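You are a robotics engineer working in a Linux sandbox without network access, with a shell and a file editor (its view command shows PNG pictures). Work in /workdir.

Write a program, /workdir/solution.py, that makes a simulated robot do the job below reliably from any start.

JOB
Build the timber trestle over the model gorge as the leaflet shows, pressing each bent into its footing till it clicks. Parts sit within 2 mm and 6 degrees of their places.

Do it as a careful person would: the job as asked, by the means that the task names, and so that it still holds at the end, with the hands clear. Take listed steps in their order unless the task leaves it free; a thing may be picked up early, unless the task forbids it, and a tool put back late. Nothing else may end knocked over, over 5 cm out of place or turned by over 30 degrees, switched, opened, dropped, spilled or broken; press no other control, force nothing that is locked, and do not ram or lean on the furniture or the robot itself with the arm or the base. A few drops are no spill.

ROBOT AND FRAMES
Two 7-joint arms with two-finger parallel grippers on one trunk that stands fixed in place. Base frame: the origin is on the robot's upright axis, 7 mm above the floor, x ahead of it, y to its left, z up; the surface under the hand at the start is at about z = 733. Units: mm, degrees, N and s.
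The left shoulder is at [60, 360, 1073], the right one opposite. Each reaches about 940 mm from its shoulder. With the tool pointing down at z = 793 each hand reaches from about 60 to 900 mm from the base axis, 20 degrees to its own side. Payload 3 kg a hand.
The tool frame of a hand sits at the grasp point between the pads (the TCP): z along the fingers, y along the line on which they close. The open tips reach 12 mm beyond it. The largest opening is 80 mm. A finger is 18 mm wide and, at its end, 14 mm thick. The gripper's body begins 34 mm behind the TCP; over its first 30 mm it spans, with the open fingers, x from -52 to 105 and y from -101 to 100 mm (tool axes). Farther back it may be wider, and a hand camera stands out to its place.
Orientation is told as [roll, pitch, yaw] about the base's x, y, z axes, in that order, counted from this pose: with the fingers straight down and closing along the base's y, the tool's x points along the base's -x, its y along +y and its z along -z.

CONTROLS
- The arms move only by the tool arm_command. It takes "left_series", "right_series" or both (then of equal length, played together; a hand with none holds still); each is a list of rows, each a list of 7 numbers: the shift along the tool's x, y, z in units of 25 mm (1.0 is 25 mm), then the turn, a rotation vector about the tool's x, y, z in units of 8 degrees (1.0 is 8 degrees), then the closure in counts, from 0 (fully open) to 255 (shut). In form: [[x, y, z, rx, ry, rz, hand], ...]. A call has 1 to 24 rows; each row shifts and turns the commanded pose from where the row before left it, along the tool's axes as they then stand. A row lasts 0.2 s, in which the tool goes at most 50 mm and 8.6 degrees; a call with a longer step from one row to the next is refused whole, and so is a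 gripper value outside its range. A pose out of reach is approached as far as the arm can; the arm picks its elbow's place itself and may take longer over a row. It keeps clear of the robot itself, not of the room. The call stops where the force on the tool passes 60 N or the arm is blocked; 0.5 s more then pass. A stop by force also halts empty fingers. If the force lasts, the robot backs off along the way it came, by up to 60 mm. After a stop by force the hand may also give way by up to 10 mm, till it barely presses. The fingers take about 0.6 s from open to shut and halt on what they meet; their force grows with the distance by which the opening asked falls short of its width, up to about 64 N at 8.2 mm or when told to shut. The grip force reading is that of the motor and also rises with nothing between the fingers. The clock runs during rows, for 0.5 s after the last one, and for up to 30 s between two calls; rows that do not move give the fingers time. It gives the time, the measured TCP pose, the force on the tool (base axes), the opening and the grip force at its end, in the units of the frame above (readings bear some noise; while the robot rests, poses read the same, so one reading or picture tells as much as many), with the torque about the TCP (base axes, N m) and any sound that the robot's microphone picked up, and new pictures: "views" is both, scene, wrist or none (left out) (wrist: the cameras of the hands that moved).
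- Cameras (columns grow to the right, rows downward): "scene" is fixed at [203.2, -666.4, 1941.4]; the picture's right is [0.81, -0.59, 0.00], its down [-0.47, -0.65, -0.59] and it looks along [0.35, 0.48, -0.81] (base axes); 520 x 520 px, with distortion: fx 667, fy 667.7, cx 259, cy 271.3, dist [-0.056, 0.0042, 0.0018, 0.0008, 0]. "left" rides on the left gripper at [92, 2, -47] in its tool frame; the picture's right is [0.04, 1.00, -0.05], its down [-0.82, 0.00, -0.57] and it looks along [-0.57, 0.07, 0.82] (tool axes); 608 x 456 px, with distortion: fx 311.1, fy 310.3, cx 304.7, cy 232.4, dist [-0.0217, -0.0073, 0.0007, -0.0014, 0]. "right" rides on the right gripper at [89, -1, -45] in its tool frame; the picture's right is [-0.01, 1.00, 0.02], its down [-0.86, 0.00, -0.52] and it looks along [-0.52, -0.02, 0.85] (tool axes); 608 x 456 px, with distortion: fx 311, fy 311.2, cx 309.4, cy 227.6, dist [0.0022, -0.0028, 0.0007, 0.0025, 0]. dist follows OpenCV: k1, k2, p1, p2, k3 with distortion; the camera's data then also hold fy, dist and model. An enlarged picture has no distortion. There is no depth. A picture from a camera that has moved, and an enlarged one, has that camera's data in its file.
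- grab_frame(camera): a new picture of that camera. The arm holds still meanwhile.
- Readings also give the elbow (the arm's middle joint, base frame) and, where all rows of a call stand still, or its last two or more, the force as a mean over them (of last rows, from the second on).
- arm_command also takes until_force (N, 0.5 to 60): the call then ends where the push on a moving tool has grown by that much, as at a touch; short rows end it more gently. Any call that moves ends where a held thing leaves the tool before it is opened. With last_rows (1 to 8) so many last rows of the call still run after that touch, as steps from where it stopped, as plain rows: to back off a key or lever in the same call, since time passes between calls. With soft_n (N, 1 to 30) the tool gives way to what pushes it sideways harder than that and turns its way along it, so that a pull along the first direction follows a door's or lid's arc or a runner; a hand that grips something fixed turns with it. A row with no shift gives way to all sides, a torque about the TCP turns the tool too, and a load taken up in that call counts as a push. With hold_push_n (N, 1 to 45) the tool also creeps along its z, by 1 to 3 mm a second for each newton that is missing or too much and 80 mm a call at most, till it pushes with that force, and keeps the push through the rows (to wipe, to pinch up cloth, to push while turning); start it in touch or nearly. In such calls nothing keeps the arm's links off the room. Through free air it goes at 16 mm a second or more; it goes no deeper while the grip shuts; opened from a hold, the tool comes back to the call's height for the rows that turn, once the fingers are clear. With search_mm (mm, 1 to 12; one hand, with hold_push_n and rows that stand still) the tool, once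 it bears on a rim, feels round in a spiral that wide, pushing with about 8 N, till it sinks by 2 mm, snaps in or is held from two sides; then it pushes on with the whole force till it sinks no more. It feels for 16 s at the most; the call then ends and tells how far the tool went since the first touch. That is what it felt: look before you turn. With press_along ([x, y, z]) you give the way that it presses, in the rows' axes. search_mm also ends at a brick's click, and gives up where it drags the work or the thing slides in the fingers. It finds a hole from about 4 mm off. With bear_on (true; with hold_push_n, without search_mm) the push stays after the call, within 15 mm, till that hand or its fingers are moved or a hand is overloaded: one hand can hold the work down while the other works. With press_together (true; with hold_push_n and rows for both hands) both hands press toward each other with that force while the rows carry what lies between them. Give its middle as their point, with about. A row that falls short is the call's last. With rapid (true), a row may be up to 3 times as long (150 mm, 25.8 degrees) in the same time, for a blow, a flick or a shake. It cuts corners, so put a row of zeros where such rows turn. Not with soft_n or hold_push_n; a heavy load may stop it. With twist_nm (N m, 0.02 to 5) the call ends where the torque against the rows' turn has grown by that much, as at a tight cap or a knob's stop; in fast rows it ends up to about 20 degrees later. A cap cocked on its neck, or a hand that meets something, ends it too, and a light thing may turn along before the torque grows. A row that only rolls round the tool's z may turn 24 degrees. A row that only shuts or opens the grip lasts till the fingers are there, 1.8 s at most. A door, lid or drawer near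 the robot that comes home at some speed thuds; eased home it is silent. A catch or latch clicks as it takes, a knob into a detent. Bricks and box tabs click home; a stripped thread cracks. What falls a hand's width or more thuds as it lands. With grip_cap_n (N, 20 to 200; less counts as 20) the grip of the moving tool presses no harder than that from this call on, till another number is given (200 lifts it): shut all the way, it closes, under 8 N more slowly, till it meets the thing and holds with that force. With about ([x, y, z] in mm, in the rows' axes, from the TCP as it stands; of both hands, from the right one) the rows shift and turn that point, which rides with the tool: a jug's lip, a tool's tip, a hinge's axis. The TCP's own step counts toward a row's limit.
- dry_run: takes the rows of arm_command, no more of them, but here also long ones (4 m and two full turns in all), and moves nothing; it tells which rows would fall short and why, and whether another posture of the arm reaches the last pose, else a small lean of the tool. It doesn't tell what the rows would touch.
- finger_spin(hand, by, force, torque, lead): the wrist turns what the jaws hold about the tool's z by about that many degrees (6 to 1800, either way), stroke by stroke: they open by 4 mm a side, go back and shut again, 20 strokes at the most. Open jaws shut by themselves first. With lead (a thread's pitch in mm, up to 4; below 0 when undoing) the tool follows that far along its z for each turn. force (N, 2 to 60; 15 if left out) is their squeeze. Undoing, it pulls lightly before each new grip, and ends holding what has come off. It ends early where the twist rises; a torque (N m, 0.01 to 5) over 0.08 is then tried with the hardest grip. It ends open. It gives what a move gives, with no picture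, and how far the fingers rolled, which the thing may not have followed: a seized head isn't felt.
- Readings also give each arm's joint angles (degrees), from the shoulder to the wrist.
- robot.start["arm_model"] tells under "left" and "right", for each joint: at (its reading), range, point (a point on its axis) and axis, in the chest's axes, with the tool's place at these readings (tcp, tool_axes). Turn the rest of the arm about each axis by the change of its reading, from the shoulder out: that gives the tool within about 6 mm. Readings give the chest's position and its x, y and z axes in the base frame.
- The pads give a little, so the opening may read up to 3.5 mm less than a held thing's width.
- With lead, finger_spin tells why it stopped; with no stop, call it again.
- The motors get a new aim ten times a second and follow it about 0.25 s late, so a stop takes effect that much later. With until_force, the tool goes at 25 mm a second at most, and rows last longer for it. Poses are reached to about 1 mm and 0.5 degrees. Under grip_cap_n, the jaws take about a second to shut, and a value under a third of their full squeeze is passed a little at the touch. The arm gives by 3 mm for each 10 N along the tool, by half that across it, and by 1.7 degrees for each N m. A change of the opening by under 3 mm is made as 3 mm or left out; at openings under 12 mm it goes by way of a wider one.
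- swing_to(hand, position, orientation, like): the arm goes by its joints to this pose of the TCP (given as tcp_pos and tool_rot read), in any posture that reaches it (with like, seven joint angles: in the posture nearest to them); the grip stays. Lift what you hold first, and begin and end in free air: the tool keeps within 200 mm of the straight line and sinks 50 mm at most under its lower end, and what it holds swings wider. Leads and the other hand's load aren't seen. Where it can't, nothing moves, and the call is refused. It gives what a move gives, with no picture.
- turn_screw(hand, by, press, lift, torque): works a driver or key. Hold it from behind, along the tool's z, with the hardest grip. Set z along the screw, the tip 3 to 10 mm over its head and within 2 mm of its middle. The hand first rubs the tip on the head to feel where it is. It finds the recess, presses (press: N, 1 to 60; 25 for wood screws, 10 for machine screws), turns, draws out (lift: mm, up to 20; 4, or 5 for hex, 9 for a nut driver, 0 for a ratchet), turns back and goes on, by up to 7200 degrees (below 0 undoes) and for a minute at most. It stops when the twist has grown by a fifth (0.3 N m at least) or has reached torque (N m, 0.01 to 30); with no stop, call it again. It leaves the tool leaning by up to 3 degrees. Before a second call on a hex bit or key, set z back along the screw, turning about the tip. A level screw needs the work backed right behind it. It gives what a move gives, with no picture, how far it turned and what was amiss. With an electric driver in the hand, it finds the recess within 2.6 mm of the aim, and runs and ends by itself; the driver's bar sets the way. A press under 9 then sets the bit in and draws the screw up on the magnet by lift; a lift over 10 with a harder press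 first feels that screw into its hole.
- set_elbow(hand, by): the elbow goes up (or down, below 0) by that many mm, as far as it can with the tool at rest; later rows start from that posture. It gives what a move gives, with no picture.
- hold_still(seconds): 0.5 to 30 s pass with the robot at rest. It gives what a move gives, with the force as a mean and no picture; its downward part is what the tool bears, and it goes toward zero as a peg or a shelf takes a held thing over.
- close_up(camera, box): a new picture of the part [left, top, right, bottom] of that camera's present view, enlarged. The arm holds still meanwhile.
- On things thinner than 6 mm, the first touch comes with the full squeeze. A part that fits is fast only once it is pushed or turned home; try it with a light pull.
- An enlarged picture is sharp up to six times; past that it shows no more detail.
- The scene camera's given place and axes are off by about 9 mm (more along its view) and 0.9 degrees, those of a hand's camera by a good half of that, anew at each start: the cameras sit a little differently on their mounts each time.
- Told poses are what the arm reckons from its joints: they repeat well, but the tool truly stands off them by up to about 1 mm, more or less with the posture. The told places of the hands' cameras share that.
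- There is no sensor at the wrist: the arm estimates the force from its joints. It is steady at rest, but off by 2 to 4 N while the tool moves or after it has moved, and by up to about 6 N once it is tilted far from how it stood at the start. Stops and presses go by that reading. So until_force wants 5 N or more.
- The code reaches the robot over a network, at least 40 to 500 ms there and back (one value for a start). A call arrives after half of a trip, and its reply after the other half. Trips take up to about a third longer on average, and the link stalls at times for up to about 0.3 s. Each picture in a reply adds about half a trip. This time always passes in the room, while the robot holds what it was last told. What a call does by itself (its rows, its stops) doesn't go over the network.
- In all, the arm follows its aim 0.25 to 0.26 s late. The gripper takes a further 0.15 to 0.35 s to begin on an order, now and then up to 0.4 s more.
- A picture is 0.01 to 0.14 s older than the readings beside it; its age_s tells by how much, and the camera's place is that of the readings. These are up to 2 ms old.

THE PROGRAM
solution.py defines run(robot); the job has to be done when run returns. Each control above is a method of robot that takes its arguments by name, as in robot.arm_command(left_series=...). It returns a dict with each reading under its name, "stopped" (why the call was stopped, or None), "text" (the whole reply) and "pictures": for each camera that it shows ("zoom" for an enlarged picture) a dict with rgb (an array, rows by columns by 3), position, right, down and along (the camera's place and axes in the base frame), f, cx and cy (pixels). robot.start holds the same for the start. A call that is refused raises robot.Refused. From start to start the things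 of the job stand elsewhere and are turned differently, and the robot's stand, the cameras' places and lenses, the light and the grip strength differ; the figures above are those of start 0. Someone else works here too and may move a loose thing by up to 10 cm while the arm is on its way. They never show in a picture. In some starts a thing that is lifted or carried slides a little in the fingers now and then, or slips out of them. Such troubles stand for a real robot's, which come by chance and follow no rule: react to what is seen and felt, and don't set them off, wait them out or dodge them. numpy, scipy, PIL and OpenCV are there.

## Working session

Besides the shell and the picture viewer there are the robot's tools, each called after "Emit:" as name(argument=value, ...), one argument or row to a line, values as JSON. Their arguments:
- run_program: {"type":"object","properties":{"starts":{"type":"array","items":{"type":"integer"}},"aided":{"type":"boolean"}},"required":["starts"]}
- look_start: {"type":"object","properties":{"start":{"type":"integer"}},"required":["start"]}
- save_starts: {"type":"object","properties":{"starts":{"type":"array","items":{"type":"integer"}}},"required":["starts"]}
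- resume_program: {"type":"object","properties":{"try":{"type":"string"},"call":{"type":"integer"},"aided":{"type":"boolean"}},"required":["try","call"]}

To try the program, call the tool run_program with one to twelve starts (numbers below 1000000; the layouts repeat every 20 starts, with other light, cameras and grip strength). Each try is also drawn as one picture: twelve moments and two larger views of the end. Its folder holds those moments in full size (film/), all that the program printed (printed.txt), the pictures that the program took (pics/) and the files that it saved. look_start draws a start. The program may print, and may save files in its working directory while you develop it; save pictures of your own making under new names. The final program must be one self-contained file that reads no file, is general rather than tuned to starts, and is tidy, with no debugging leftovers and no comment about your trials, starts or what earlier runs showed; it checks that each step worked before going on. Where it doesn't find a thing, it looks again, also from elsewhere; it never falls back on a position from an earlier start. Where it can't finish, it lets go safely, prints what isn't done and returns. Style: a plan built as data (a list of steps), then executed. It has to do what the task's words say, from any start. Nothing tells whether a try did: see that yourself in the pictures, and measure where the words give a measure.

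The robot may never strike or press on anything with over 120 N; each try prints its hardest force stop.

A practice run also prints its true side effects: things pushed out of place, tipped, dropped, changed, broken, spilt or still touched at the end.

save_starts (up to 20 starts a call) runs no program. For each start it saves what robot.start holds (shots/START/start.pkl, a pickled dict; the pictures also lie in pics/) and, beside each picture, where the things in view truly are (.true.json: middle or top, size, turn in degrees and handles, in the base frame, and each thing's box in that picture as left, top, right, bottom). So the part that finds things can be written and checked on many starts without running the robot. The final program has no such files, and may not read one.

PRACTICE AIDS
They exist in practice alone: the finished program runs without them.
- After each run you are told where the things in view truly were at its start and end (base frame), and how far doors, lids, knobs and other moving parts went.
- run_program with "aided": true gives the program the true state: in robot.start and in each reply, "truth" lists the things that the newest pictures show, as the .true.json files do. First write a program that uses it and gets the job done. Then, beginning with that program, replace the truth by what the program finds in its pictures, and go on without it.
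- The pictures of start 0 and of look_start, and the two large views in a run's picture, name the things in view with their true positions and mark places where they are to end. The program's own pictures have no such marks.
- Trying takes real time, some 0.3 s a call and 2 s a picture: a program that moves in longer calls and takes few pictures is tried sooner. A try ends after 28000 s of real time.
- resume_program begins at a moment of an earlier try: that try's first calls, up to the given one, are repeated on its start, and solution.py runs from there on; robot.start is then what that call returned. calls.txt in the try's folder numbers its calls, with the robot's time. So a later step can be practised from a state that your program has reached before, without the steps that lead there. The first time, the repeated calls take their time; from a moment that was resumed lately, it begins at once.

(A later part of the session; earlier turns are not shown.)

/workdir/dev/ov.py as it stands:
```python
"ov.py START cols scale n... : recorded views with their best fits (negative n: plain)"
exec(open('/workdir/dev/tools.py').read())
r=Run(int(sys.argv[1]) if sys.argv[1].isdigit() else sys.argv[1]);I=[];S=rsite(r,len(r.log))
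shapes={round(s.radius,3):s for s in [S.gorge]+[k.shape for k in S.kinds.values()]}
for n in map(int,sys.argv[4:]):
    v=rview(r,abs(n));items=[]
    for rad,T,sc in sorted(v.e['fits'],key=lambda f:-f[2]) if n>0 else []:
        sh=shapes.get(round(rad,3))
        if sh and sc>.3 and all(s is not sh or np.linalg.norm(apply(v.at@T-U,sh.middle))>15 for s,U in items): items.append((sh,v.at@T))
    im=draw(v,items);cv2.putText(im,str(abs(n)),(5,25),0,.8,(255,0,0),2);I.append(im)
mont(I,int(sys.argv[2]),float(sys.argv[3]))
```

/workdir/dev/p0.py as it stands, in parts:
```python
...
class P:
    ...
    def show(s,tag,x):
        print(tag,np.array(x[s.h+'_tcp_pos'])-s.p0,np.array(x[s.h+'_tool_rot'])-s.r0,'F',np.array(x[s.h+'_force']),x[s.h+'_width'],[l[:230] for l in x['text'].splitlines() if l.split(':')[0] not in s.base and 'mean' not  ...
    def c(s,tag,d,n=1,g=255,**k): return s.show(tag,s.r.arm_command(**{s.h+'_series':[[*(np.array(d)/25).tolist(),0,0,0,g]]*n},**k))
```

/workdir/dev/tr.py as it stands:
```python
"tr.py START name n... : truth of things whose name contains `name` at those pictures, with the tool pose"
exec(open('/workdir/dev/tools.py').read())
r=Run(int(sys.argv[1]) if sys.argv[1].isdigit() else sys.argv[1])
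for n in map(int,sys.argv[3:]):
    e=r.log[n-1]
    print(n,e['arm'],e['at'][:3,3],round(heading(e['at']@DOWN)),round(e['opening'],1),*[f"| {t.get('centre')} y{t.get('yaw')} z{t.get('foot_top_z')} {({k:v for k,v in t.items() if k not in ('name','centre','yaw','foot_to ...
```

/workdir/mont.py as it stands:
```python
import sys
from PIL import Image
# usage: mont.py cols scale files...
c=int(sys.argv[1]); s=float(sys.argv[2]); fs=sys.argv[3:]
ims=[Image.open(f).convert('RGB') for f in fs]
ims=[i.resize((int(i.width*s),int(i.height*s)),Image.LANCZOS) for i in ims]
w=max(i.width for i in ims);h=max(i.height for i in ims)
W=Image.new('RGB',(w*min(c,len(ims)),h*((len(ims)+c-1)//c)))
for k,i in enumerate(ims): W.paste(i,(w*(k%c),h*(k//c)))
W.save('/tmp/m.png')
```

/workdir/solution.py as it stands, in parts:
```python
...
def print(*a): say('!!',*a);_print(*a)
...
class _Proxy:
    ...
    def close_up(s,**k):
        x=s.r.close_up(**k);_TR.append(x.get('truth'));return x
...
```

Emit:
run_program(
  starts=[84,89,91,92,93,95,96,97,98,99],
  aided=true,
)

```text
start 84: the program ran to its end; ended at 1492 s after 782 calls; force stops 0; side effects: none; picture: runs/029_start84/film.png
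truly, at the start (base frame, mm): stone abutment middle [734.0, -268.0, 763.0], turned 29.0 degrees; fire barrel platform middle [581.0, 277.0, 748.0], turned 160.0 degrees; stone abutment middle [783.0, -243.0, 750.0], turned -58.0 degrees; fire barrel platform middle [527.0, 14.0, 763.0], turned 137.0 degrees; stringer span middle [537.0, -302.0, 760.0], turned -94.0 degrees; stringer span middle [593.0, -306.0, 760.0], turned -94.0 degrees; stringer span middle [648.0, -310.0, 760.0], turned -94.0 degrees; bridge track middle [581.0, -69.0, 766.0], turned -94.0 degrees; short trestle bent middle [604.0, 220.0, 774.0], turned 90.0 degrees; medium trestle bent middle [710.0, 148.0, 783.0], turned 86.0 degrees; tall trestle bent middle [585.0, 98.0, 790.0], turned 94.0 degrees; medium trestle bent middle [709.0, 182.0, 783.0], turned 90.0 degrees; short trestle bent middle [600.0, 161.0, 774.0], turned 86.0 degrees; contact cleaner can middle [724.0, -535.0, 806.0], turned -139.0 degrees; rail cleaner bottle middle [867.0, 376.0, 816.0], turned -38.0 degrees; model gorge middle [662.0, -75.0, 788.0], turned -94.0 degrees
truly, at the end (base frame, mm): stone abutment middle [671.0, 58.0, 826.0], turned -95.0 degrees; fire barrel platform middle [686.0, -125.0, 844.0], turned -94.0 degrees; stone abutment middle [652.0, -209.0, 826.0], turned 85.0 degrees; fire barrel platform middle [637.0, -26.0, 844.0], turned 175.0 degrees; stringer span middle [669.0, 21.0, 840.0], turned -94.0 degrees; stringer span middle [662.0, -75.0, 840.0], turned -94.0 degrees; stringer span middle [655.0, -171.0, 840.0], turned -94.0 degrees; bridge track middle [662.0, -74.0, 847.0], turned -94.0 degrees; short trestle bent middle [668.0, 21.0, 818.0], turned 86.0 degrees; medium trestle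 bent middle [658.0, -123.0, 808.0], turned 86.0 degrees; tall trestle bent middle [662.0, -75.0, 802.0], turned 86.0 degrees; medium trestle bent middle [665.0, -27.0, 808.0], turned 86.0 degrees; short trestle bent middle [655.0, -171.0, 818.0], turned 86.0 degrees
The trestle is built.

start 89: the program ran to its end; ended at 1095 s after 619 calls; force stops 0; side effects: none; picture: runs/029_start89/film.png
truly, at the start (base frame, mm): stone abutment middle [781.0, -194.0, 759.0], turned 23.0 degrees; fire barrel platform middle [520.0, 227.0, 746.0], turned -108.0 degrees; stone abutment middle [822.0, -352.0, 746.0], turned 134.0 degrees; fire barrel platform middle [523.0, -87.0, 746.0], turned -103.0 degrees; stringer span middle [579.0, -299.0, 756.0], turned -91.0 degrees; stringer span middle [635.0, -300.0, 756.0], turned -91.0 degrees; stringer span middle [691.0, -300.0, 756.0], turned -91.0 degrees; bridge track middle [609.0, -63.0, 763.0], turned -91.0 degrees; short trestle bent middle [614.0, 212.0, 770.0], turned 89.0 degrees; medium trestle bent middle [724.0, 163.0, 780.0], turned 89.0 degrees; tall trestle bent middle [626.0, 106.0, 787.0], turned 94.0 degrees; medium trestle bent middle [731.0, 234.0, 780.0], turned 105.0 degrees; short trestle bent middle [613.0, 169.0, 770.0], turned 89.0 degrees; model gorge middle [690.0, -64.0, 784.0], turned -91.0 degrees; trestle board middle [669.0, -64.0, 748.0], turned -91.0 degrees
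truly, at the end (base frame, mm): stone abutment middle [690.0, -199.0, 823.0], turned 90.0 degrees; fire barrel platform middle [664.0, -16.0, 841.0], turned -91.0 degrees; stone abutment middle [693.0, 70.0, 823.0], turned 89.0 degrees; fire barrel platform middle [719.0, -113.0, 841.0], turned -91.0 degrees; stringer span middle [692.0, 32.0, 837.0], turned -91.0 degrees; stringer span middle [690.0, -161.0, 837.0], turned -91.0 degrees; stringer span middle [691.0, -65.0, 837.0], turned -91.0 degrees; bridge track middle [691.0, -65.0, 844.0], turned -91.0 degrees; short trestle bent middle [692.0, 32.0, 815.0], turned 89.0 degrees; medium trestle bent middle [690.0, -113.0, 805.0], turned 89.0 degrees; tall trestle bent middle [691.0, -64.0, 799.0], turned 89.0 degrees; medium trestle bent middle [692.0, -16.0, 805.0], turned 89.0 degrees; short trestle bent middle [690.0, -161.0, 815.0], turned 90.0 degrees
The trestle is built.

start 91: the program ran to its end; ended at 1264 s after 720 calls; force stops 0; side effects: none; picture: runs/029_start91/film.png
truly, at the start (base frame, mm): stone abutment middle [797.0, -279.0, 766.0], turned -103.0 degrees; fire barrel platform middle [566.0, 73.0, 767.0], turned 115.0 degrees; stone abutment middle [828.0, -140.0, 766.0], turned 16.0 degrees; fire barrel platform middle [545.0, -213.0, 753.0], turned -127.0 degrees; stringer span middle [633.0, -235.0, 763.0], turned -84.0 degrees; stringer span middle [689.0, -229.0, 763.0], turned -84.0 degrees; stringer span middle [746.0, -222.0, 763.0], turned -84.0 degrees; bridge track middle [633.0, 7.0, 769.0], turned -84.0 degrees; short trestle bent middle [596.0, 266.0, 777.0], turned 105.0 degrees; medium trestle bent middle [713.0, 267.0, 787.0], turned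 110.0 degrees; tall trestle bent middle [604.0, 178.0, 794.0], turned 87.0 degrees; medium trestle bent middle [703.0, 311.0, 787.0], turned 111.0 degrees; short trestle bent middle [596.0, 220.0, 777.0], turned 93.0 degrees; model gorge middle [715.0, 16.0, 792.0], turned -84.0 degrees; trestle board middle [694.0, 13.0, 754.0], turned -84.0 degrees
truly, at the end (base frame, mm): stone abutment middle [700.0, 151.0, 831.0], turned -84.0 degrees; fire barrel platform middle [749.0, -30.0, 849.0], turned 96.0 degrees; stone abutment middle [730.0, -120.0, 831.0], turned -84.0 degrees; fire barrel platform middle [681.0, 61.0, 849.0], turned -84.0 degrees; stringer span middle [704.0, 113.0, 845.0], turned -83.0 degrees; stringer span middle [715.0, 16.0, 845.0], turned -84.0 degrees; stringer span middle [726.0, -82.0, 845.0], turned -84.0 degrees; bridge track middle [715.0, 15.0, 852.0], turned -84.0 degrees; short trestle bent middle [704.0, 113.0, 822.0], turned 96.0 degrees; medium trestle bent middle [709.0, 64.0, 813.0], turned 96.0 degrees; tall trestle bent middle [715.0, 16.0, 806.0], turned 97.0 degrees; medium trestle bent middle [720.0, -33.0, 813.0], turned 96.0 degrees; short trestle bent middle [726.0, -82.0, 822.0], turned 96.0 degrees
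Setback (fit the abutment on the left): it is no longer where it was.
The trestle is built.

start 92: the program ran to its end; ended at 1689 s after 902 calls; force stops 0; side effects: none; picture: runs/029_start92/film.png
truly, at the start (base frame, mm): stone abutment middle [809.0, 71.0, 756.0], turned -105.0 degrees; fire barrel platform middle [687.0, 297.0, 756.0], turned -56.0 degrees; stone abutment middle [806.0, -124.0, 756.0], turned 73.0 degrees; fire barrel platform middle [566.0, -73.0, 743.0], turned -81.0 degrees; stringer span middle [636.0, -126.0, 753.0], turned -87.0 degrees; stringer span middle [690.0, -123.0, 753.0], turned -87.0 degrees; stringer span middle [743.0, -120.0, 753.0], turned -87.0 degrees; bridge track middle [649.0, 103.0, 759.0], turned -87.0 degrees; short trestle bent middle [616.0, 355.0, 766.0], turned 85.0 degrees; medium trestle bent middle [749.0, 345.0, 776.0], turned 87.0 degrees; tall trestle bent middle [640.0, 285.0, 782.0], turned 93.0 degrees; medium trestle bent middle [720.0, 387.0, 776.0], turned 112.0 degrees; short trestle bent middle [638.0, 327.0, 766.0], turned 93.0 degrees; model gorge middle [727.0, 108.0, 780.0], turned -87.0 degrees; trestle board middle [706.0, 107.0, 745.0], turned -87.0 degrees; instant glue bottle middle [734.0, 533.0, 793.0], turned 112.0 degrees
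truly, at the end (base frame, mm): stone abutment middle [719.0, 238.0, 817.0], turned -87.0 degrees; fire barrel platform middle [697.0, 153.0, 834.0], turned 3.0 degrees; stone abutment middle [734.0, -21.0, 817.0], turned 92.0 degrees; fire barrel platform middle [756.0, 63.0, 834.0], turned -177.0 degrees; stringer span middle [721.0, 201.0, 831.0], turned -87.0 degrees; stringer span middle [732.0, 15.0, 831.0], turned -87.0 degrees; stringer span middle [726.0, 108.0, 831.0], turned -87.0 degrees; bridge track middle [726.0, 108.0, 838.0], turned -87.0 degrees; short trestle bent middle [732.0, 15.0, 809.0], turned 93.0 degrees; medium trestle bent middle [729.0, 62.0, 800.0], turned 93.0 degrees; tall trestle bent middle [726.0, 108.0, 794.0], turned 93.0 degrees; medium trestle bent middle [724.0, 155.0, 800.0], turned 93.0 degrees; short trestle bent middle [721.0, 201.0, 809.0], turned 93.0 degrees
Setback (fit the track in the middle): it slipped in the fingers.
Setback (fit the track in the middle): it did not come up with the fingers.
Setback (fit the platform on the right): it has slid too far in the fingers.
Setback (fit the platform on the right): it has slid too far in the fingers.
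Setback (fit the platform on the right): stopped in row 10 (left hand): the held thing left the tool; the commanded pose is now the measured one.
The trestle is built.

start 93: the program ran to its end; ended at 1399 s after 691 calls; force stops 0; side effects: none; picture: runs/029_start93/film.png
truly, at the start (base frame, mm): stone abutment middle [817.0, -231.0, 764.0], turned 122.0 degrees; fire barrel platform middle [671.0, 214.0, 765.0], turned -176.0 degrees; stone abutment middle [767.0, -426.0, 751.0], turned -107.0 degrees; fire barrel platform middle [535.0, 179.0, 751.0], turned -68.0 degrees; stringer span middle [614.0, -323.0, 761.0], turned -88.0 degrees; stringer span middle [670.0, -321.0, 761.0], turned -88.0 degrees; stringer span middle [725.0, -318.0, 761.0], turned -88.0 degrees; bridge track middle [632.0, -86.0, 767.0], turned -88.0 degrees; short trestle bent middle [598.0, 199.0, 775.0], turned 106.0 degrees; medium trestle bent middle [735.0, 144.0, 785.0], turned 92.0 degrees; tall trestle bent middle [626.0, 101.0, 792.0], turned 92.0 degrees; medium trestle bent middle [740.0, 214.0, 785.0], turned 92.0 degrees; short trestle bent middle [615.0, 128.0, 775.0], turned 104.0 degrees; model gorge middle [712.0, -83.0, 789.0], turned -88.0 degrees; trestle board middle [691.0, -84.0, 753.0], turned -88.0 degrees
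truly, at the end (base frame, mm): stone abutment middle [718.0, -217.0, 828.0], turned 92.0 degrees; fire barrel platform middle [742.0, -130.0, 845.0], turned -177.0 degrees; fire barrel platform middle [683.0, -36.0, 845.0], turned -88.0 degrees; stringer span middle [713.0, -83.0, 842.0], turned -88.0 degrees; stringer span middle [716.0, -179.0, 842.0], turned -88.0 degrees; stringer span middle [709.0, 13.0, 842.0], turned -88.0 degrees; bridge track middle [713.0, -82.0, 849.0], turned -88.0 degrees; short trestle bent middle [709.0, 13.0, 820.0], turned 92.0 degrees; medium trestle bent middle [710.0, -35.0, 810.0], turned 92.0 degrees; tall trestle bent middle [712.0, -83.0, 803.0], turned 92.0 degrees; medium trestle bent middle [714.0, -131.0, 810.0], turned 92.0 degrees; short trestle bent middle [716.0, -179.0, 820.0], turned 92.0 degrees
The trestle is built.

start 95: the program ran to its end; ended at 3231 s after 1142 calls; force stops 0; side effects: none; picture: runs/029_start95/film.png
truly, at the start (base frame, mm): stone abutment middle [868.0, -329.0, 747.0], turned 133.0 degrees; fire barrel platform middle [553.0, 237.0, 747.0], turned 0.0 degrees; stone abutment middle [821.0, -385.0, 760.0], turned -133.0 degrees; fire barrel platform middle [530.0, 19.0, 747.0], turned 140.0 degrees; stringer span middle [611.0, -337.0, 757.0], turned -88.0 degrees; stringer span middle [667.0, -335.0, 757.0], turned -88.0 degrees; stringer span middle [723.0, -333.0, 757.0], turned -88.0 degrees; bridge track middle [629.0, -99.0, 763.0], turned -88.0 degrees; short trestle bent middle [628.0, 199.0, 771.0], turned 84.0 degrees; medium trestle bent middle [735.0, 148.0, 781.0], turned 85.0 degrees; tall trestle bent middle [624.0, 90.0, 788.0],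 turned 92.0 degrees; medium trestle bent middle [732.0, 181.0, 781.0], turned 93.0 degrees; short trestle bent middle [623.0, 133.0, 771.0], turned 92.0 degrees; model gorge middle [711.0, -96.0, 785.0], turned -88.0 degrees; trestle board middle [689.0, -97.0, 749.0], turned -88.0 degrees
truly, at the end (base frame, mm): stone abutment middle [868.0, -329.0, 747.0], turned 133.0 degrees; fire barrel platform middle [553.0, 237.0, 747.0], turned 0.0 degrees; stone abutment middle [821.0, -385.0, 760.0], turned -133.0 degrees; fire barrel platform middle [530.0, 19.0, 747.0], turned 140.0 degrees; stringer span middle [611.0, -337.0, 757.0], turned -88.0 degrees; stringer span middle [667.0, -335.0, 757.0], turned -88.0 degrees; stringer span middle [723.0, -333.0, 757.0], turned -88.0 degrees; bridge track middle [465.0, 1.0, 742.0], turned -88.0 degrees; short trestle bent middle [698.0, -25.0, 788.0], turned -88.0 degrees; medium trestle bent middle [713.0, -145.0, 806.0], turned 92.0 degrees; tall trestle bent middle [711.0, -96.0, 799.0], turned 92.0 degrees; medium trestle bent middle [709.0, -48.0, 806.0], turned 92.0 degrees; short trestle bent middle [714.0, -193.0, 816.0], turned 92.0 degrees
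Setback (press the short bent on the left): it does not sit right.
Setback (press the short bent on the left): no hand can take it.
Setback (press the short bent on the left): it is no longer where it was.
Setback (press the short bent on the left): no hand can take it.
Setback (press the short bent on the left): no hand can take it.
Setback (press the short bent on the left): no hand can take it.
Setback (press the short bent on the left): no hand can take it.
Setback (press the short bent on the left): no hand can take it.
Setback (press the short bent on the left): no hand can take it.
Setback (press the short bent on the left): no hand can take it.
Setback (press the short bent on the left): it is no longer where it was.
Setback (press the short bent on the left): no hand can take it.
Setback (press the short bent on the left): no hand can take it.
Setback (press the short bent on the left): no hand can take it.
Stopped: it was not possible to press the short bent on the left. Not done: press the short bent on the left; fit the abutment on the left; check the abutment on the left; fit the abutment on the right; check the abutment on the right; fit the stringer on the left; check the stringer on the left; fit the stringer in the middle; check the stringer in the middle; fit the stringer on the right; check the stringer on the right; fit the track in the middle; check the track in the middle; fit the platform on the left; check the platform on the left; fit the platform on the right; check the platform on the right; check the track in the middle; check the platform on the left.

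start 96: the program ran to its end; ended at 1332 s after 701 calls; force stops 0; side effects: none; picture: runs/029_start96/film.png
truly, at the start (base frame, mm): stone abutment middle [845.0, -53.0, 767.0], turned 28.0 degrees; fire barrel platform middle [560.0, -222.0, 754.0], turned -127.0 degrees; stone abutment middle [877.0, -423.0, 753.0], turned 174.0 degrees; fire barrel platform middle [524.0, -258.0, 754.0], turned -81.0 degrees; stringer span middle [617.0, -362.0, 764.0], turned -95.0 degrees; stringer span middle [674.0, -367.0, 764.0], turned -95.0 degrees; stringer span middle [731.0, -371.0, 764.0], turned -95.0 degrees; bridge track middle [665.0, -122.0, 771.0], turned -95.0 degrees; short trestle bent middle [695.0, 147.0, 779.0], turned 87.0 degrees; medium trestle bent middle [801.0, 83.0, 789.0], turned 85.0 degrees; tall trestle bent middle [690.0, 86.0, 796.0], turned 86.0 degrees; medium trestle bent middle [794.0, 130.0, 789.0], turned 86.0 degrees; short trestle bent middle [687.0, 115.0, 779.0], turned 85.0 degrees; rail cleaner bottle middle [481.0, -553.0, 820.0], turned -88.0 degrees; model gorge middle [748.0, -129.0, 793.0], turned -95.0 degrees; trestle board middle [726.0, -127.0, 755.0], turned -95.0 degrees
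truly, at the end (base frame, mm): stone abutment middle [736.0, -266.0, 833.0], turned 84.0 degrees; fire barrel platform middle [772.0, -181.0, 851.0], turned -95.0 degrees; stone abutment middle [759.0, 9.0, 833.0], turned -95.0 degrees; fire barrel platform middle [723.0, -77.0, 851.0], turned -94.0 degrees; stringer span middle [756.0, -30.0, 848.0], turned -96.0 degrees; stringer span middle [747.0, -129.0, 848.0], turned -95.0 degrees; stringer span middle [739.0, -227.0, 848.0], turned -95.0 degrees; bridge track middle [747.0, -129.0, 855.0], turned -95.0 degrees; short trestle bent middle [756.0, -30.0, 824.0], turned 84.0 degrees; medium trestle bent middle [752.0, -79.0, 815.0], turned 85.0 degrees; tall trestle bent middle [747.0, -129.0, 808.0], turned 85.0 degrees; medium trestle bent middle [743.0, -178.0, 815.0], turned 85.0 degrees; short trestle bent middle [739.0, -228.0, 824.0], turned 85.0 degrees; rail cleaner bottle middle [481.0, -553.0, 820.0], turned -88.0 degrees
Setback (fit the abutment on the right): it is no longer where it was.
The trestle is built.

start 97: the program ran to its end; ended at 2025 s after 996 calls; force stops 0; side effects: none; picture: runs/029_start97/film.png
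truly, at the start (base frame, mm): stone abutment middle [792.0, -287.0, 755.0], turned -9.0 degrees; fire barrel platform middle [541.0, 279.0, 755.0], turned 165.0 degrees; stone abutment middle [786.0, -413.0, 755.0], turned 93.0 degrees; fire barrel platform middle [466.0, -257.0, 755.0], turned 115.0 degrees; stringer span middle [564.0, -295.0, 765.0], turned -92.0 degrees; stringer span middle [620.0, -297.0, 765.0], turned -92.0 degrees; stringer span middle [676.0, -299.0, 765.0], turned -92.0 degrees; bridge track middle [601.0, -59.0, 771.0], turned -92.0 degrees; short trestle bent middle [612.0, 235.0, 779.0], turned 90.0 degrees; medium trestle bent middle [725.0, 180.0, 789.0], turned 88.0 degrees; tall trestle bent middle [626.0, 106.0, 796.0], turned 84.0 degrees; medium trestle bent middle [709.0, 236.0, 789.0], turned 81.0 degrees; short trestle bent middle [605.0, 190.0, 779.0], turned 84.0 degrees; model gorge middle [682.0, -62.0, 793.0], turned -92.0 degrees; trestle board middle [661.0, -62.0, 757.0], turned -92.0 degrees; instant glue bottle middle [862.0, -347.0, 804.0], turned 11.0 degrees
truly, at the end (base frame, mm): stone abutment middle [677.0, -196.0, 832.0], turned -92.0 degrees; fire barrel platform middle [657.0, -13.0, 850.0], turned 177.0 degrees; stone abutment middle [688.0, 72.0, 832.0], turned 87.0 degrees; fire barrel platform middle [709.0, -112.0, 850.0], turned 177.0 degrees; stringer span middle [686.0, 35.0, 846.0], turned -92.0 degrees; stringer span middle [683.0, -62.0, 846.0], turned -92.0 degrees; stringer span middle [679.0, -159.0, 846.0], turned -93.0 degrees; bridge track middle [683.0, -62.0, 853.0], turned -92.0 degrees; short trestle bent middle [686.0, 34.0, 824.0], turned 88.0 degrees; medium trestle bent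 middle [684.0, -14.0, 814.0], turned 88.0 degrees; tall trestle bent middle [682.0, -62.0, 807.0], turned 88.0 degrees; medium trestle bent middle [680.0, -110.0, 814.0], turned 88.0 degrees; short trestle bent middle [679.0, -159.0, 824.0], turned 87.0 degrees
Setback (fit the track in the middle): it does not go in.
Setback (fit the track in the middle): it does not go in.
Setback (fit the track in the middle): it slipped in the fingers.
Setback (fit the platform on the left): it has slid too far in the fingers.
The trestle is built.

start 98: the program ran to its end; ended at 1494 s after 777 calls; force stops 0; side effects: none; picture: runs/029_start98/film.png
truly, at the start (base frame, mm): stone abutment middle [815.0, -334.0, 756.0], turned -35.0 degrees; fire barrel platform middle [608.0, 284.0, 744.0], turned 94.0 degrees; stone abutment middle [908.0, -326.0, 743.0], turned 152.0 degrees; fire barrel platform middle [505.0, -24.0, 744.0], turned 11.0 degrees; stringer span middle [643.0, -307.0, 753.0], turned -88.0 degrees; stringer span middle [697.0, -305.0, 753.0], turned -88.0 degrees; stringer span middle [750.0, -303.0, 753.0], turned -88.0 degrees; bridge track middle [661.0, -79.0, 759.0], turned -88.0 degrees; short trestle bent middle [629.0, 199.0, 767.0], turned 96.0 degrees; medium trestle bent middle [761.0, 142.0, 776.0], turned 92.0 degrees; tall trestle bent middle [657.0, 116.0, 782.0], turned 97.0 degrees; medium trestle bent middle [772.0, 172.0, 776.0], turned 78.0 degrees; short trestle bent middle [647.0, 165.0, 767.0], turned 109.0 degrees; rail cleaner bottle middle [766.0, -485.0, 811.0], turned -165.0 degrees; model gorge middle [738.0, -77.0, 780.0], turned -88.0 degrees; trestle board middle [718.0, -77.0, 745.0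], turned -88.0 degrees
truly, at the end (base frame, mm): stone abutment middle [734.0, 52.0, 817.0], turned -89.0 degrees; fire barrel platform middle [767.0, -121.0, 834.0], turned -88.0 degrees; stone abutment middle [743.0, -205.0, 817.0], turned -88.0 degrees; fire barrel platform middle [710.0, -31.0, 834.0], turned 3.0 degrees; stringer span middle [736.0, 16.0, 831.0], turned -88.0 degrees; stringer span middle [739.0, -76.0, 831.0], turned -88.0 degrees; stringer span middle [742.0, -169.0, 831.0], turned -88.0 degrees; bridge track middle [739.0, -77.0, 838.0], turned -88.0 degrees; short trestle bent middle [735.0, 16.0, 809.0], turned 92.0 degrees; medium trestle bent middle [740.0, -123.0, 800.0], turned 92.0 degrees; tall trestle bent middle [739.0, -76.0, 794.0], turned 92.0 degrees; medium trestle bent middle [737.0, -30.0, 800.0], turned 92.0 degrees; short trestle bent middle [742.0, -169.0, 809.0], turned 92.0 degrees
Setback (fit the abutment on the left): it is no longer where it was.
Setback (fit the platform on the right): it did not come up with the fingers.
Setback (fit the platform on the right): it did not come up with the fingers.
The trestle is built.

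start 99: the program ran to its end; ended at 1389 s after 721 calls; force stops 0; side effects: none; picture: runs/029_start99/film.png
truly, at the start (base frame, mm): stone abutment middle [701.0, -364.0, 747.0], turned 152.0 degrees; fire barrel platform middle [504.0, 65.0, 748.0], turned -145.0 degrees; stone abutment middle [807.0, -267.0, 747.0], turned -138.0 degrees; fire barrel platform middle [474.0, -81.0, 748.0], turned 22.0 degrees; stringer span middle [575.0, -245.0, 757.0], turned -92.0 degrees; stringer span middle [629.0, -246.0, 757.0], turned -92.0 degrees; stringer span middle [683.0, -248.0, 757.0], turned -92.0 degrees; bridge track middle [608.0, -18.0, 763.0], turned -92.0 degrees; short trestle bent middle [625.0, 263.0, 771.0], turned 84.0 degrees; medium trestle bent middle [714.0, 219.0, 780.0], turned 86.0 degrees; tall trestle bent middle [596.0, 148.0, 787.0], turned 82.0 degrees; medium trestle bent middle [719.0, 264.0, 780.0], turned 101.0 degrees; short trestle bent middle [603.0, 225.0, 771.0], turned 91.0 degrees; contact cleaner can middle [484.0, 388.0, 804.0], turned 4.0 degrees; rail cleaner bottle middle [661.0, 430.0, 814.0], turned -155.0 degrees; model gorge middle [686.0, -20.0, 784.0], turned -92.0 degrees
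truly, at the end (base frame, mm): stone abutment middle [690.0, 109.0, 821.0], turned 88.0 degrees; fire barrel platform middle [661.0, 27.0, 839.0], turned 178.0 degrees; stone abutment middle [683.0, -149.0, 821.0], turned -92.0 degrees; fire barrel platform middle [712.0, -67.0, 839.0], turned -2.0 degrees; stringer span middle [684.0, -113.0, 835.0], turned -92.0 degrees; stringer span middle [689.0, 73.0, 835.0], turned -92.0 degrees; stringer span middle [687.0, -20.0, 835.0], turned -92.0 degrees; bridge track middle [687.0, -19.0, 842.0], turned -92.0 degrees; short trestle bent middle [689.0, 73.0, 814.0], turned 88.0 degrees; medium trestle bent middle [685.0, -66.0, 804.0], turned 88.0 degrees; tall trestle bent middle [686.0, -20.0, 798.0], turned 88.0 degrees; medium trestle bent middle [688.0, 27.0, 804.0], turned 88.0 degrees; short trestle bent middle [684.0, -113.0, 814.0], turned 88.0 degrees; contact cleaner can middle [484.0, 388.0, 804.0], turned 4.0 degrees; rail cleaner bottle middle [661.0, 430.0, 814.0], turned -155.0 degrees
Setback (fit the stringer on the left): it is no longer where it was.
Setback (check the stringer in the middle): it does not sit right.
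The trestle is built.
```

```bash
cd /workdir; grep -h -e '\*\* MOVE' -e 'leant' runs/029_*/log.txt | cut -c1-250 | head -20; grep -c 'no route' runs/029_*/log.txt; grep -n 'STEP' runs/029_start95/log.txt | tail -4
```

```text
[203 1583]    ** MOVE left stopped in row 10 (left hand): the held thing left the tool; the commanded pose is now the measured one heard: thud [660.2  33.8 871.8] [756.49  62.94 856.04] [-0.    0.04  3.27] [-0.3  0.2  1. ] 0.0 [20.2, 37.3, 9.6, 95.3,
runs/029_start84/log.txt:3
runs/029_start89/log.txt:1
runs/029_start91/log.txt:0
runs/029_start92/log.txt:1
runs/029_start93/log.txt:2
runs/029_start95/log.txt:0
runs/029_start96/log.txt:2
runs/029_start97/log.txt:2
runs/029_start98/log.txt:3
runs/029_start99/log.txt:1
112:[ 56  646] STEP fit the short bent on the right
135:[ 65  728] STEP press the short bent on the right
144:[ 65  752] STEP fit the short bent on the left
166:[ 75  856] STEP press the short bent on the left
```

```bash
cd /workdir && sed -n 144,215p runs/029_start95/log.txt | grep -v align | sed 's/  */ /g' | cut -c1-200; python3 dev/tr.py 95 'short' 68 69 70 71 72 73 74 75 76 77 78 79
```

```text
[ 65 752] STEP fit the short bent on the left
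[ 68 794] found short[629, 199, 770]L0:0.70
[ 68 801] GRASP short bent left 1 from [629. 199. 770.] 0 [ 0. -0. -6.] [-0. 0. 2.] 8 12 to [707. 0. 795.] 0
[ 69 805] pregrasp 50 [ 0.33 -0.19 0.11 -0.25 -0. -0.1 ] 0.87
[ 69 807] settle [ 1.39 -0.59 0.92] 0.22
[ 69 808] settle [ 0.79 -0.39 -0.08] 0.22
[ 69 809] settle [-0.01 -0.19 -0.38] 0.22
[ 69 812] closed [ 0.23 0.16 -0.42] 6.2 7.7 [-0.7 2. -0.8]
[ 69 819] watcher [-218.83 -192.88 290.24] [ 30.39 -13.81 45.53]
[ 71 825] slid 1 0.66
[ 71 826] in hand [ 0.87 0.34 -1.23] [-0.4 0.54 -0.02] [0.5 0.86] [421, 354] off [-0.33 0.59 16.84] [0.13 0.8 0.27]
[ 71 830] settle [ 0.64 0.59 -0.15] 0.42
[ 71 831] settle [-0.36 0.39 0.05] 0.42
[ 73 834] in hand [ 0.39 -0.16 0.33] [-0.1 -0.62 -0.13] [0.51 0.84] [408, 352] off [-0.3 0.26 6.29] [ 0.15 -0.32 0.42]
[ 73 840] touch [-0.04 0.01 1.57] [-0.4 -0.21 -0.1 ] [ 0.7 0.3 -0.2] 0
[ 75 845] in hand [0. 0.27 0.29] [-0.78 0.04 -0.21] [0.63 0.57] [335, 277] off [0.45 0.38 1.34] [ 0.46 -0.14 0.14]
[ 75 856] STEP press the short bent on the left
[ 75 860] settle [-0.38 0.27 -0.2 ] 0.49
[ 75 865] settle [ 0.12 0.47 -0.2 ] 0.26
[ 75 870] watcher [-219.69 -193.16 274.57] [ 30.39 -13.81 45.53]
[ 77 876] CHECK [0.39 0.14 1.34 0.27 0.31 0.48] [0.28 0.32] [0.36 1.46 0.63] 0.06
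[ 77 882] watcher [-328.27 -158.3 304.57] [ 25.16 -21.59 31.66]
[ 79 888] CHECK [ 0.66 0.9 -1.43 -2.97 0.89 -0.53] [0.18 0.23] [ 0.37 -0.88 3.15] 0.11
[ 79 888] !! Setback (press the short bent on the left): it does not sit right.
[ 81 898] board [ 0.47 -0.09 -0. -0. -0. -0.18] 0.9
[ 84 929] found short[699, -25, 787]L125:0.59
[ 84 929] !! Setback (press the short bent on the left): no hand can take it.
[ 86 945] board [ 0.45 -0.33 -0. -0. -0. -0.17] 0.9
[ 92 1021] found track[466, 1, 742]L0:0.44 strin[612, -338, 757]L0:0.82 strin[668, -335, 756]L0:0.82 strin[724, -333, 756]L0:0.84 short[761, -211, 771]L1:0.55 platf[531, 19, 746]L0:0.84 platf[553, 237
[ 94 1046] unwind right [ 330. -469. 1068.] [-57. -57. 31. 160. 26. 74. -46.] [-23. -49. 1. 161. 1. 68. -23.] None []
[ 95 1070] found short[724, -150, 839]L124:0.57
[ 95 1088] GRASP short bent right 158 rough from [ 724. -150. 839.] 124 [12. -1. -4.] [-12. -19. 57.] 8 17 to [ 510. -184. 771.] 122
[ 96 1094] pregrasp 50 [ 0.12 -0.24 -0.01 0.05 -0. -0.7 ] 0.15
[ 96 1094] !! Setback (press the short bent on the left): it is no longer where it was.
[ 98 1100] board [ 0.43 0.07 -0. -0. -0. -0.16] 0.89
[101 1132] found short[626, -308, 772]L0:0.41
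[104 1178] found
[110 1262] found track[466, 1, 742]L0:0.76 strin[612, -337, 756]L0:0.82 strin[668, -335, 756]L0:0.77 strin[724, -333, 756]L0:0.78 short[757, 30, 771]L0:0.41 platf[554, 237, 746]L1:0.71 platf[531, 19, 
[116 1351] found track[466, 1, 741]L0:0.52 strin[668, -335, 756]L1:0.81 strin[724, -333, 756]L0:0.86 strin[612, -338, 757]L0:0.79 short[756, 11, 773]L8:0.55 platf[530, 19, 745]L1:0.76 platf[554, 237, 
[119 1399] found short[699, -25, 787]L127:0.58
[119 1400] !! Setback (press the short bent on the left): no hand can take it.
[121 1418] board [ 1. 0.14 -0. -0. -0. -0.09] 0.9
[127 1480] found track[466, 1, 741]L0:0.52 strin[612, -337, 757]L1:0.85 strin[668, -335, 756]L1:0.81 strin[724, -333, 756]L0:0.84 short[761, -215, 771]L1:0.69 platf[530, 19, 745]L1:0.77 platf[553, 237
[127 1496] unwind left [ 330. 468. 1070.] [-41. -51. 17. 160. 14. 70. -35.] [-23. -49. 1. 160. 1. 68. -23.] None []
[130 1522] found short[765, -226, 769]L8:0.40
[133 1556] found
[133 1569] unwind right [ 331. -472. 1070.] [-73. -66. 42. 158. 38. 83. -58.] [-23. -49. 1. 161. 1. 68. -23.] None []
[139 1624] found track[466, 1, 741]L0:0.45 strin[668, -335, 756]L1:0.83 strin[724, -333, 756]L0:0.86 strin[612, -337, 757]L1:0.78 short[756, 11, 771]L7:0.50 platf[531, 19, 745]L1:0.74 platf[553, 237, 
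[142 1665] found short[698, -26, 787]L128:0.52
[142 1666] !! Setback (press the short bent on the left): no hand can take it.
[144 1683] board [ 0.35 -0.38 -0. 0. -0. -0.13] 0.9
[150 1734] found track[466, 1, 742]L0:0.49 strin[612, -338, 756]L1:0.83 strin[668, -335, 756]L1:0.83 strin[724, -333, 756]L0:0.85 short[754, 21, 772]L3:0.57 platf[530, 19, 745]L1:0.83 platf[553, 237, 
[153 1774] found short[699, -25, 786]L128:0.52
[155 1794] unwind right [ 330. -471. 1069.] [-55. -55. 29. 160. 25. 74. -45.] [-23. -49. 1. 161. 1. 68. -23.] None []
[156 1817] found short[699, -25, 787]L128:0.56
[156 1818] !! Setback (press the short bent on the left): no hand can take it.
[158 1835] board [ 0.77 0.56 0. -0. -0. -0.09] 0.9
[161 1850] unwind right [ 330. -470. 1069.] [ 9. -55. -28. 160. -24. 73. -1.] [-23. -49. 1. 161. 1. 68. -23.] None []
[164 1894] found track[466, 1, 742]L0:0.42 strin[612, -337, 756]L1:0.81 strin[668, -335, 756]L1:0.83 strin[724, -333, 756]L0:0.84 short[761, -191, 771]L0:0.50 platf[530, 19, 745]L1:0.81 platf[553, 237
[167 1937] found short[719, -148, 846]L123:0.44
[170 1971] found short[764, -188, 768]L8:0.42
[170 1984] unwind right [ 328. -467. 1071.] [-70. -65. 40. 158. 36. 82. -55.] [-23. -49. 1. 160. 1. 68. -23.] None []
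68 left [639.74 188.97 965.33] -141 80.0 | [629.0, 199.0, 771.0] y84.0 z[752.0, 791.0] {'tilt': 0} | [714.0, -193.0, 816.0] y92.0 z[796.0, 836.0] {'tilt': 0}
69 left [631.23 197.62 838.18] -6 80.0 | [629.0, 199.0, 771.0] y84.0 z[752.0, 791.0] {'tilt': 0} | [714.0, -193.0, 816.0] y92.0 z[796.0, 836.0] {'tilt': 0}
70 right [ 579.62 -223.58 1045.25] 42 80.0 | [707.0, 1.0, 832.0] y92.0 z[812.0, 852.0] {'tilt': 1} | [714.0, -193.0, 816.0] y92.0 z[796.0, 836.0] {'tilt': 0}
71 left [708.34   0.62 848.83] 2 6.2 | [707.0, 1.0, 832.0] y92.0 z[812.0, 852.0] {'tilt': 1} | [714.0, -193.0, 816.0] y92.0 z[796.0, 836.0] {'tilt': 0}
72 right [ 579.71 -223.46 1045.15] 42 80.0 | [707.0, 0.0, 822.0] y92.0 z[802.0, 842.0] {'tilt': 0} | [714.0, -193.0, 816.0] y92.0 z[796.0, 836.0] {'tilt': 0}
73 left [708.04   0.46 838.62] 2 6.2 | [707.0, 1.0, 822.0] y92.0 z[802.0, 842.0] {'tilt': 0} | [714.0, -193.0, 816.0] y92.0 z[796.0, 836.0] {'tilt': 0}
74 right [ 579.71 -223.47 1045.25] 42 80.0 | [708.0, 0.0, 817.0] y92.0 z[797.0, 837.0] {'tilt': 1} | [714.0, -193.0, 816.0] y92.0 z[796.0, 836.0] {'tilt': 0}
75 left [708.92   0.12 833.97] 2 6.2 | [708.0, 0.0, 817.0] y92.0 z[797.0, 837.0] {'tilt': 1} | [714.0, -193.0, 816.0] y92.0 z[796.0, 836.0] {'tilt': 0}
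76 right [ 579.01 -223.07 1029.92] 42 80.0 | [698.0, -25.0, 788.0] y-88.0 z[773.0, 803.0] {'tilt': 127} | [714.0, -193.0, 816.0] y92.0 z[796.0, 836.0] {'tilt': 0}
77 left [707.41   0.5  876.26] 2 79.7 | [698.0, -25.0, 788.0] y-88.0 z[773.0, 803.0] {'tilt': 127} | [714.0, -193.0, 816.0] y92.0 z[796.0, 836.0] {'tilt': 0}
78 right [ 484.61 -214.89 1059.41] 29 80.0 | [698.0, -25.0, 788.0] y-88.0 z[773.0, 803.0] {'tilt': 127} | [714.0, -193.0, 816.0] y92.0 z[796.0, 836.0] {'tilt': 0}
79 left [707.51   0.16 900.45] -33 79.7 | [698.0, -25.0, 788.0] y-88.0 z[773.0, 803.0] {'tilt': 127} | [714.0, -193.0, 816.0] y92.0 z[796.0, 836.0] {'tilt': 0}
```

```bash
cd /workdir && n=$(grep -n close_up runs/029_start95/calls.txt | sed -n 75p | cut -d: -f1); sed -n "$((n-4)),$((n+14))p" runs/029_start95/calls.txt; cat dev/rs.py; cat dev/p0.py; python3 dev/ov.py 95 2 1 -74 -75 -76 -77
```

```text
338 748.9 s close_up
339 749.6 s close_up
340 754.4 s arm_command
341 754.9 s close_up
342 755.5 s close_up
343 760.0 s arm_command
344 762.2 s arm_command
345 764.2 s arm_command
346 764.7 s dry_run
347 767.8 s arm_command
348 768.2 s dry_run
349 770.7 s arm_command
350 773.1 s arm_command
351 777.8 s arm_command
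352 779.6 s arm_command
353 780.1 s dry_run
354 782.5 s arm_command
355 784.8 s arm_command
356 789.5 s arm_command

# ---- resume harness: RS=(run dir, picture number whose site is restored, text of first step, number of steps, hook)
def _resume(robot):
    d,n,first,count,hook=RS
    L=_pk.load(open(f'/workdir/runs/{d}/log.pkl','rb'));V=L['views']
    st=dict(robot.hold_still(seconds=.5));st['chest position']=[0,0,1073];st['arm_model']={k:dict(point=[[60,360*s,0]]) for k,s in (('left',1),('right',-1))}
    st['pictures']={k:robot.grab_frame(camera=k)['pictures'][k] for k in ('left','right')}
    robot.start=st
    b=Builder(robot)
    for a in b.arms:
        e=[e for e in V[:n] if e['arm']==a.name][-1];a.correction,a.grey=e['correction'],e['grey'];a.set_opening(a.opening)
    b.busy={a for a in b.arms if gap(a.at,a.park)[0]>20}
    at,s,leaf,parts=V[n-1]['site'];S=b.site=Site(at,s);S.leaflet=Shape(leaf,drawn=0);S.ground=S.lay_ground()
    S.parts=[Part(S.kinds[k],T,Fit(np.zeros(6),[.8],[500]),built=bu) for k,T,bu in parts]
    S.clutter=Relief(np.kron(L['clutter'].astype(np.float32),np.ones((3,3)))[:1100,:1500])
    plan=b.plan=make_plan([(-29,50),(29,-50)]);k=[str(p) for p in plan].index(first)
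    try:
        if hook: hook(b)
        for step in plan[k:k+count]: b.execute(step)
        print('done')
    except (Setback,Failure) as f: print('FAILED',f)
    finally: b.withdraw()
_run=_resume
import numpy as np
np.set_printoptions(precision=1,suppress=True)
class P:
    def __init__(s,robot,h='left'):
        s.r=robot;s.h=h;s.p0=np.array(robot.start[h+'_tcp_pos']);s.r0=np.array(robot.start[h+'_tool_rot']);s.base={l.split(':')[0] for l in robot.start['text'].splitlines() if not l.startswith(('stop','heard'))}
    def show(s,tag,x):
        print(tag,np.array(x[s.h+'_tcp_pos'])-s.p0,np.array(x[s.h+'_tool_rot'])-s.r0,'F',np.array(x[s.h+'_force']),x[s.h+'_width'],[l[:230] for l in x['text'].splitlines() if l.split(':')[0] not in s.base and 'mean' not in l]);return x
    def c(s,tag,d,n=1,g=255,**k): return s.show(tag,s.r.arm_command(**{s.h+'_series':[[*(np.array(d)/25).tolist(),0,0,0,g]]*n},**k))
```

View /tmp/m.png

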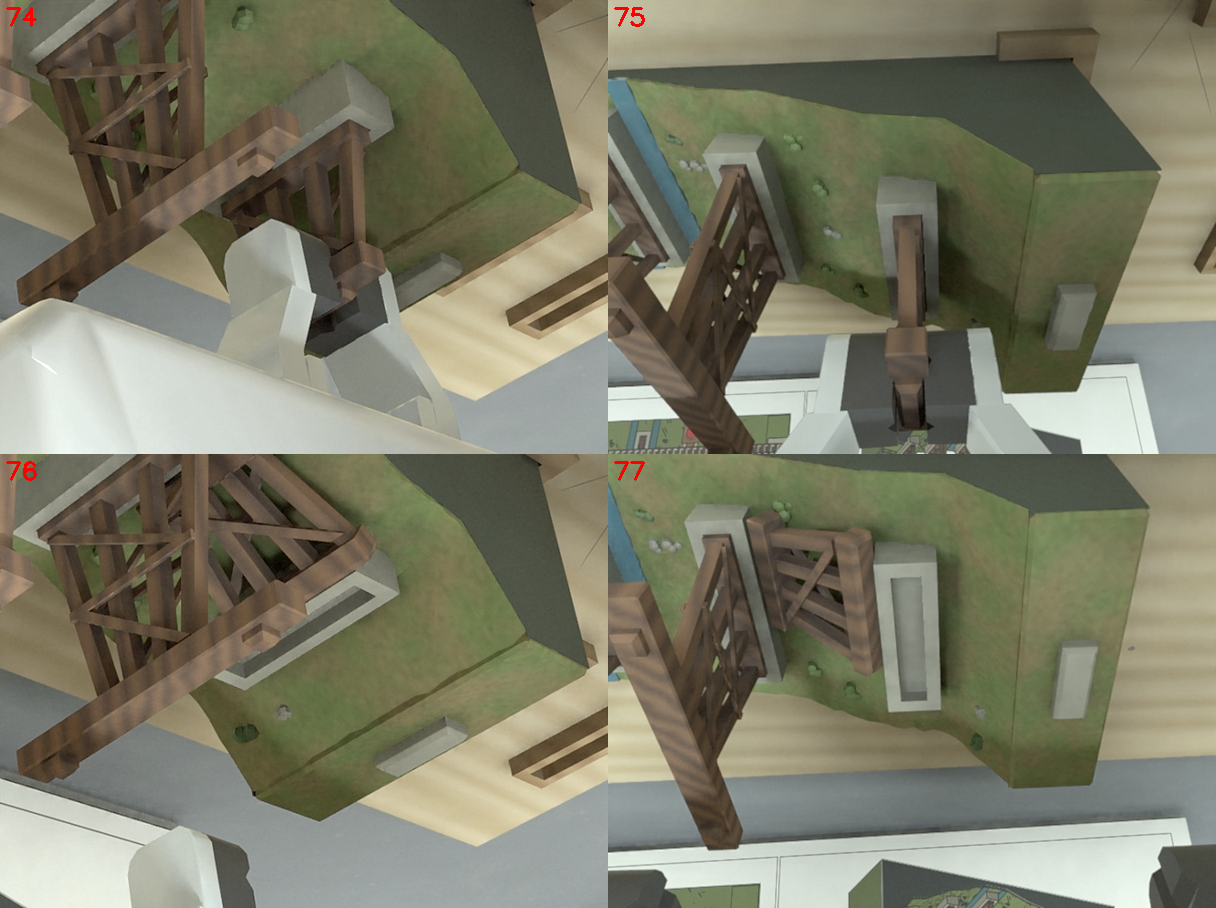

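```bash
cd /workdir && cat dev/p0.py > solution.py && cat >> solution.py <<'E'
def run(robot):
    p=P(robot);p.show('start',robot.start)
    def look():
        x=robot.close_up(camera='left',box=[230,240,390,360])
        print('   ',[(t['centre'],t['tilt'],t['foot_top_z']) for t in x['truth'] if 'short' in t['name']])
    look()
    g=round(255*(1-12.7/80))
    for k in range(6):
        p.c('up',(0,0,-3),g=g);look()
E
```

```text
(no output)
```

Emit:
resume_program(
  try="029_start95",
  call=343,
  aided=true,
)

```text
start 95: the program ran to its end; ended at 772 s after 13 calls; force stops 0; side effects: none; picture: runs/030_start95/film.png
truly, at the start (base frame, mm): stone abutment middle [868.0, -329.0, 747.0], turned 133.0 degrees; fire barrel platform middle [553.0, 237.0, 747.0], turned 0.0 degrees; stone abutment middle [821.0, -385.0, 760.0], turned -133.0 degrees; fire barrel platform middle [530.0, 19.0, 747.0], turned 140.0 degrees; stringer span middle [611.0, -337.0, 757.0], turned -88.0 degrees; stringer span middle [667.0, -335.0, 757.0], turned -88.0 degrees; stringer span middle [723.0, -333.0, 757.0], turned -88.0 degrees; bridge track middle [629.0, -99.0, 763.0], turned -88.0 degrees; short trestle bent middle [628.0, 199.0, 771.0], turned 84.0 degrees; medium trestle bent middle [735.0, 148.0, 781.0], turned 85.0 degrees; tall trestle bent middle [624.0, 90.0, 788.0], turned 92.0 degrees; medium trestle bent middle [732.0, 181.0, 781.0], turned 93.0 degrees; short trestle bent middle [623.0, 133.0, 771.0], turned 92.0 degrees; model gorge middle [711.0, -96.0, 785.0], turned -88.0 degrees; trestle board middle [689.0, -97.0, 749.0], turned -88.0 degrees
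truly, at the end (base frame, mm): stone abutment middle [868.0, -329.0, 747.0], turned 133.0 degrees; fire barrel platform middle [553.0, 237.0, 747.0], turned 0.0 degrees; stone abutment middle [821.0, -385.0, 760.0], turned -133.0 degrees; fire barrel platform middle [530.0, 19.0, 747.0], turned 140.0 degrees; stringer span middle [723.0, -333.0, 757.0], turned -88.0 degrees; bridge track middle [465.0, 1.0, 742.0], turned -88.0 degrees; short trestle bent middle [707.0, -24.0, 788.0], turned -88.0 degrees; medium trestle bent middle [713.0, -145.0, 806.0], turned 92.0 degrees; tall trestle bent middle [711.0, -96.0, 799.0], turned 92.0 degrees; medium trestle bent middle [709.0, -48.0, 806.0], turned 92.0 degrees; short trestle bent middle [714.0, -193.0, 816.0], turned 92.0 degrees; model gorge middle [711.0, -96.0, 785.0], turned -88.0 degrees; trestle board middle [689.0, -97.0, 749.0], turned -88.0 degrees; trestle leaflet middle [967.0, -63.0, 867.0], turned -87.0 degrees
start [0. 0. 0.] [0. 0. 0.] F [-0.8  0.3  1.1] 13.3 []
    [([695.0, -2.0, 820.0], 5, [799.0, 840.0]), ([714.0, -193.0, 816.0], 0, [796.0, 836.0])]
up [ 0.  -0.1  2.8] [-0.1  0.   0. ] F [-1.4  1.2  1.2] 13.3 []
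    [([695.0, -2.0, 820.0], 5, [799.0, 840.0]), ([714.0, -193.0, 816.0], 0, [796.0, 836.0])]
up [0.  0.1 5.6] [-0.1  0.   0. ] F [-1.5  1.7 -1.1] 13.3 []
    [([695.0, -2.0, 820.0], 5, [799.0, 840.0]), ([714.0, -193.0, 816.0], 0, [796.0, 836.0])]
up [ 0.  -0.1  9.2] [-0.1  0.   0. ] F [-1.9  0.5  0.9] 13.3 []
    [([695.0, -2.0, 820.0], 5, [799.0, 840.0]), ([714.0, -193.0, 816.0], 0, [796.0, 836.0])]
up [-0.1  0.1 11.9] [0. 0. 0.] F [-1.3  0.9 -0.4] 13.3 []
    [([695.0, -2.0, 820.0], 5, [799.0, 840.0]), ([714.0, -193.0, 816.0], 0, [796.0, 836.0])]
up [-0.3  0.  14.3] [0. 0. 0.] F [-2.1 -0.3 -2.9] 13.3 []
    [([695.0, -2.0, 820.0], 5, [799.0, 840.0]), ([714.0, -193.0, 816.0], 0, [796.0, 836.0])]
up [-0.2  0.1 17.7] [0. 0. 0.] F [-1.8  0.1 -1. ] 13.3 []
    [([707.0, -24.0, 788.0], 127, [773.0, 803.0]), ([714.0, -193.0, 816.0], 0, [796.0, 836.0])]
```

```bash
cd /workdir && ls runs/030_start95/pics; python3 mont.py 3 0.66 $(ls runs/030_start95/pics/*zoom*.png | sed -n '1p;3p;5p;6p;7p') runs/030_start95/film/$(ls runs/030_start95/film | head -1)
```

```text
394_zoom.json
394_zoom.png
396_zoom.json
396_zoom.png
398_zoom.json
398_zoom.png
400_zoom.json
400_zoom.png
402_zoom.json
402_zoom.png
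404_zoom.json
404_zoom.png
406_zoom.json
406_zoom.png
```

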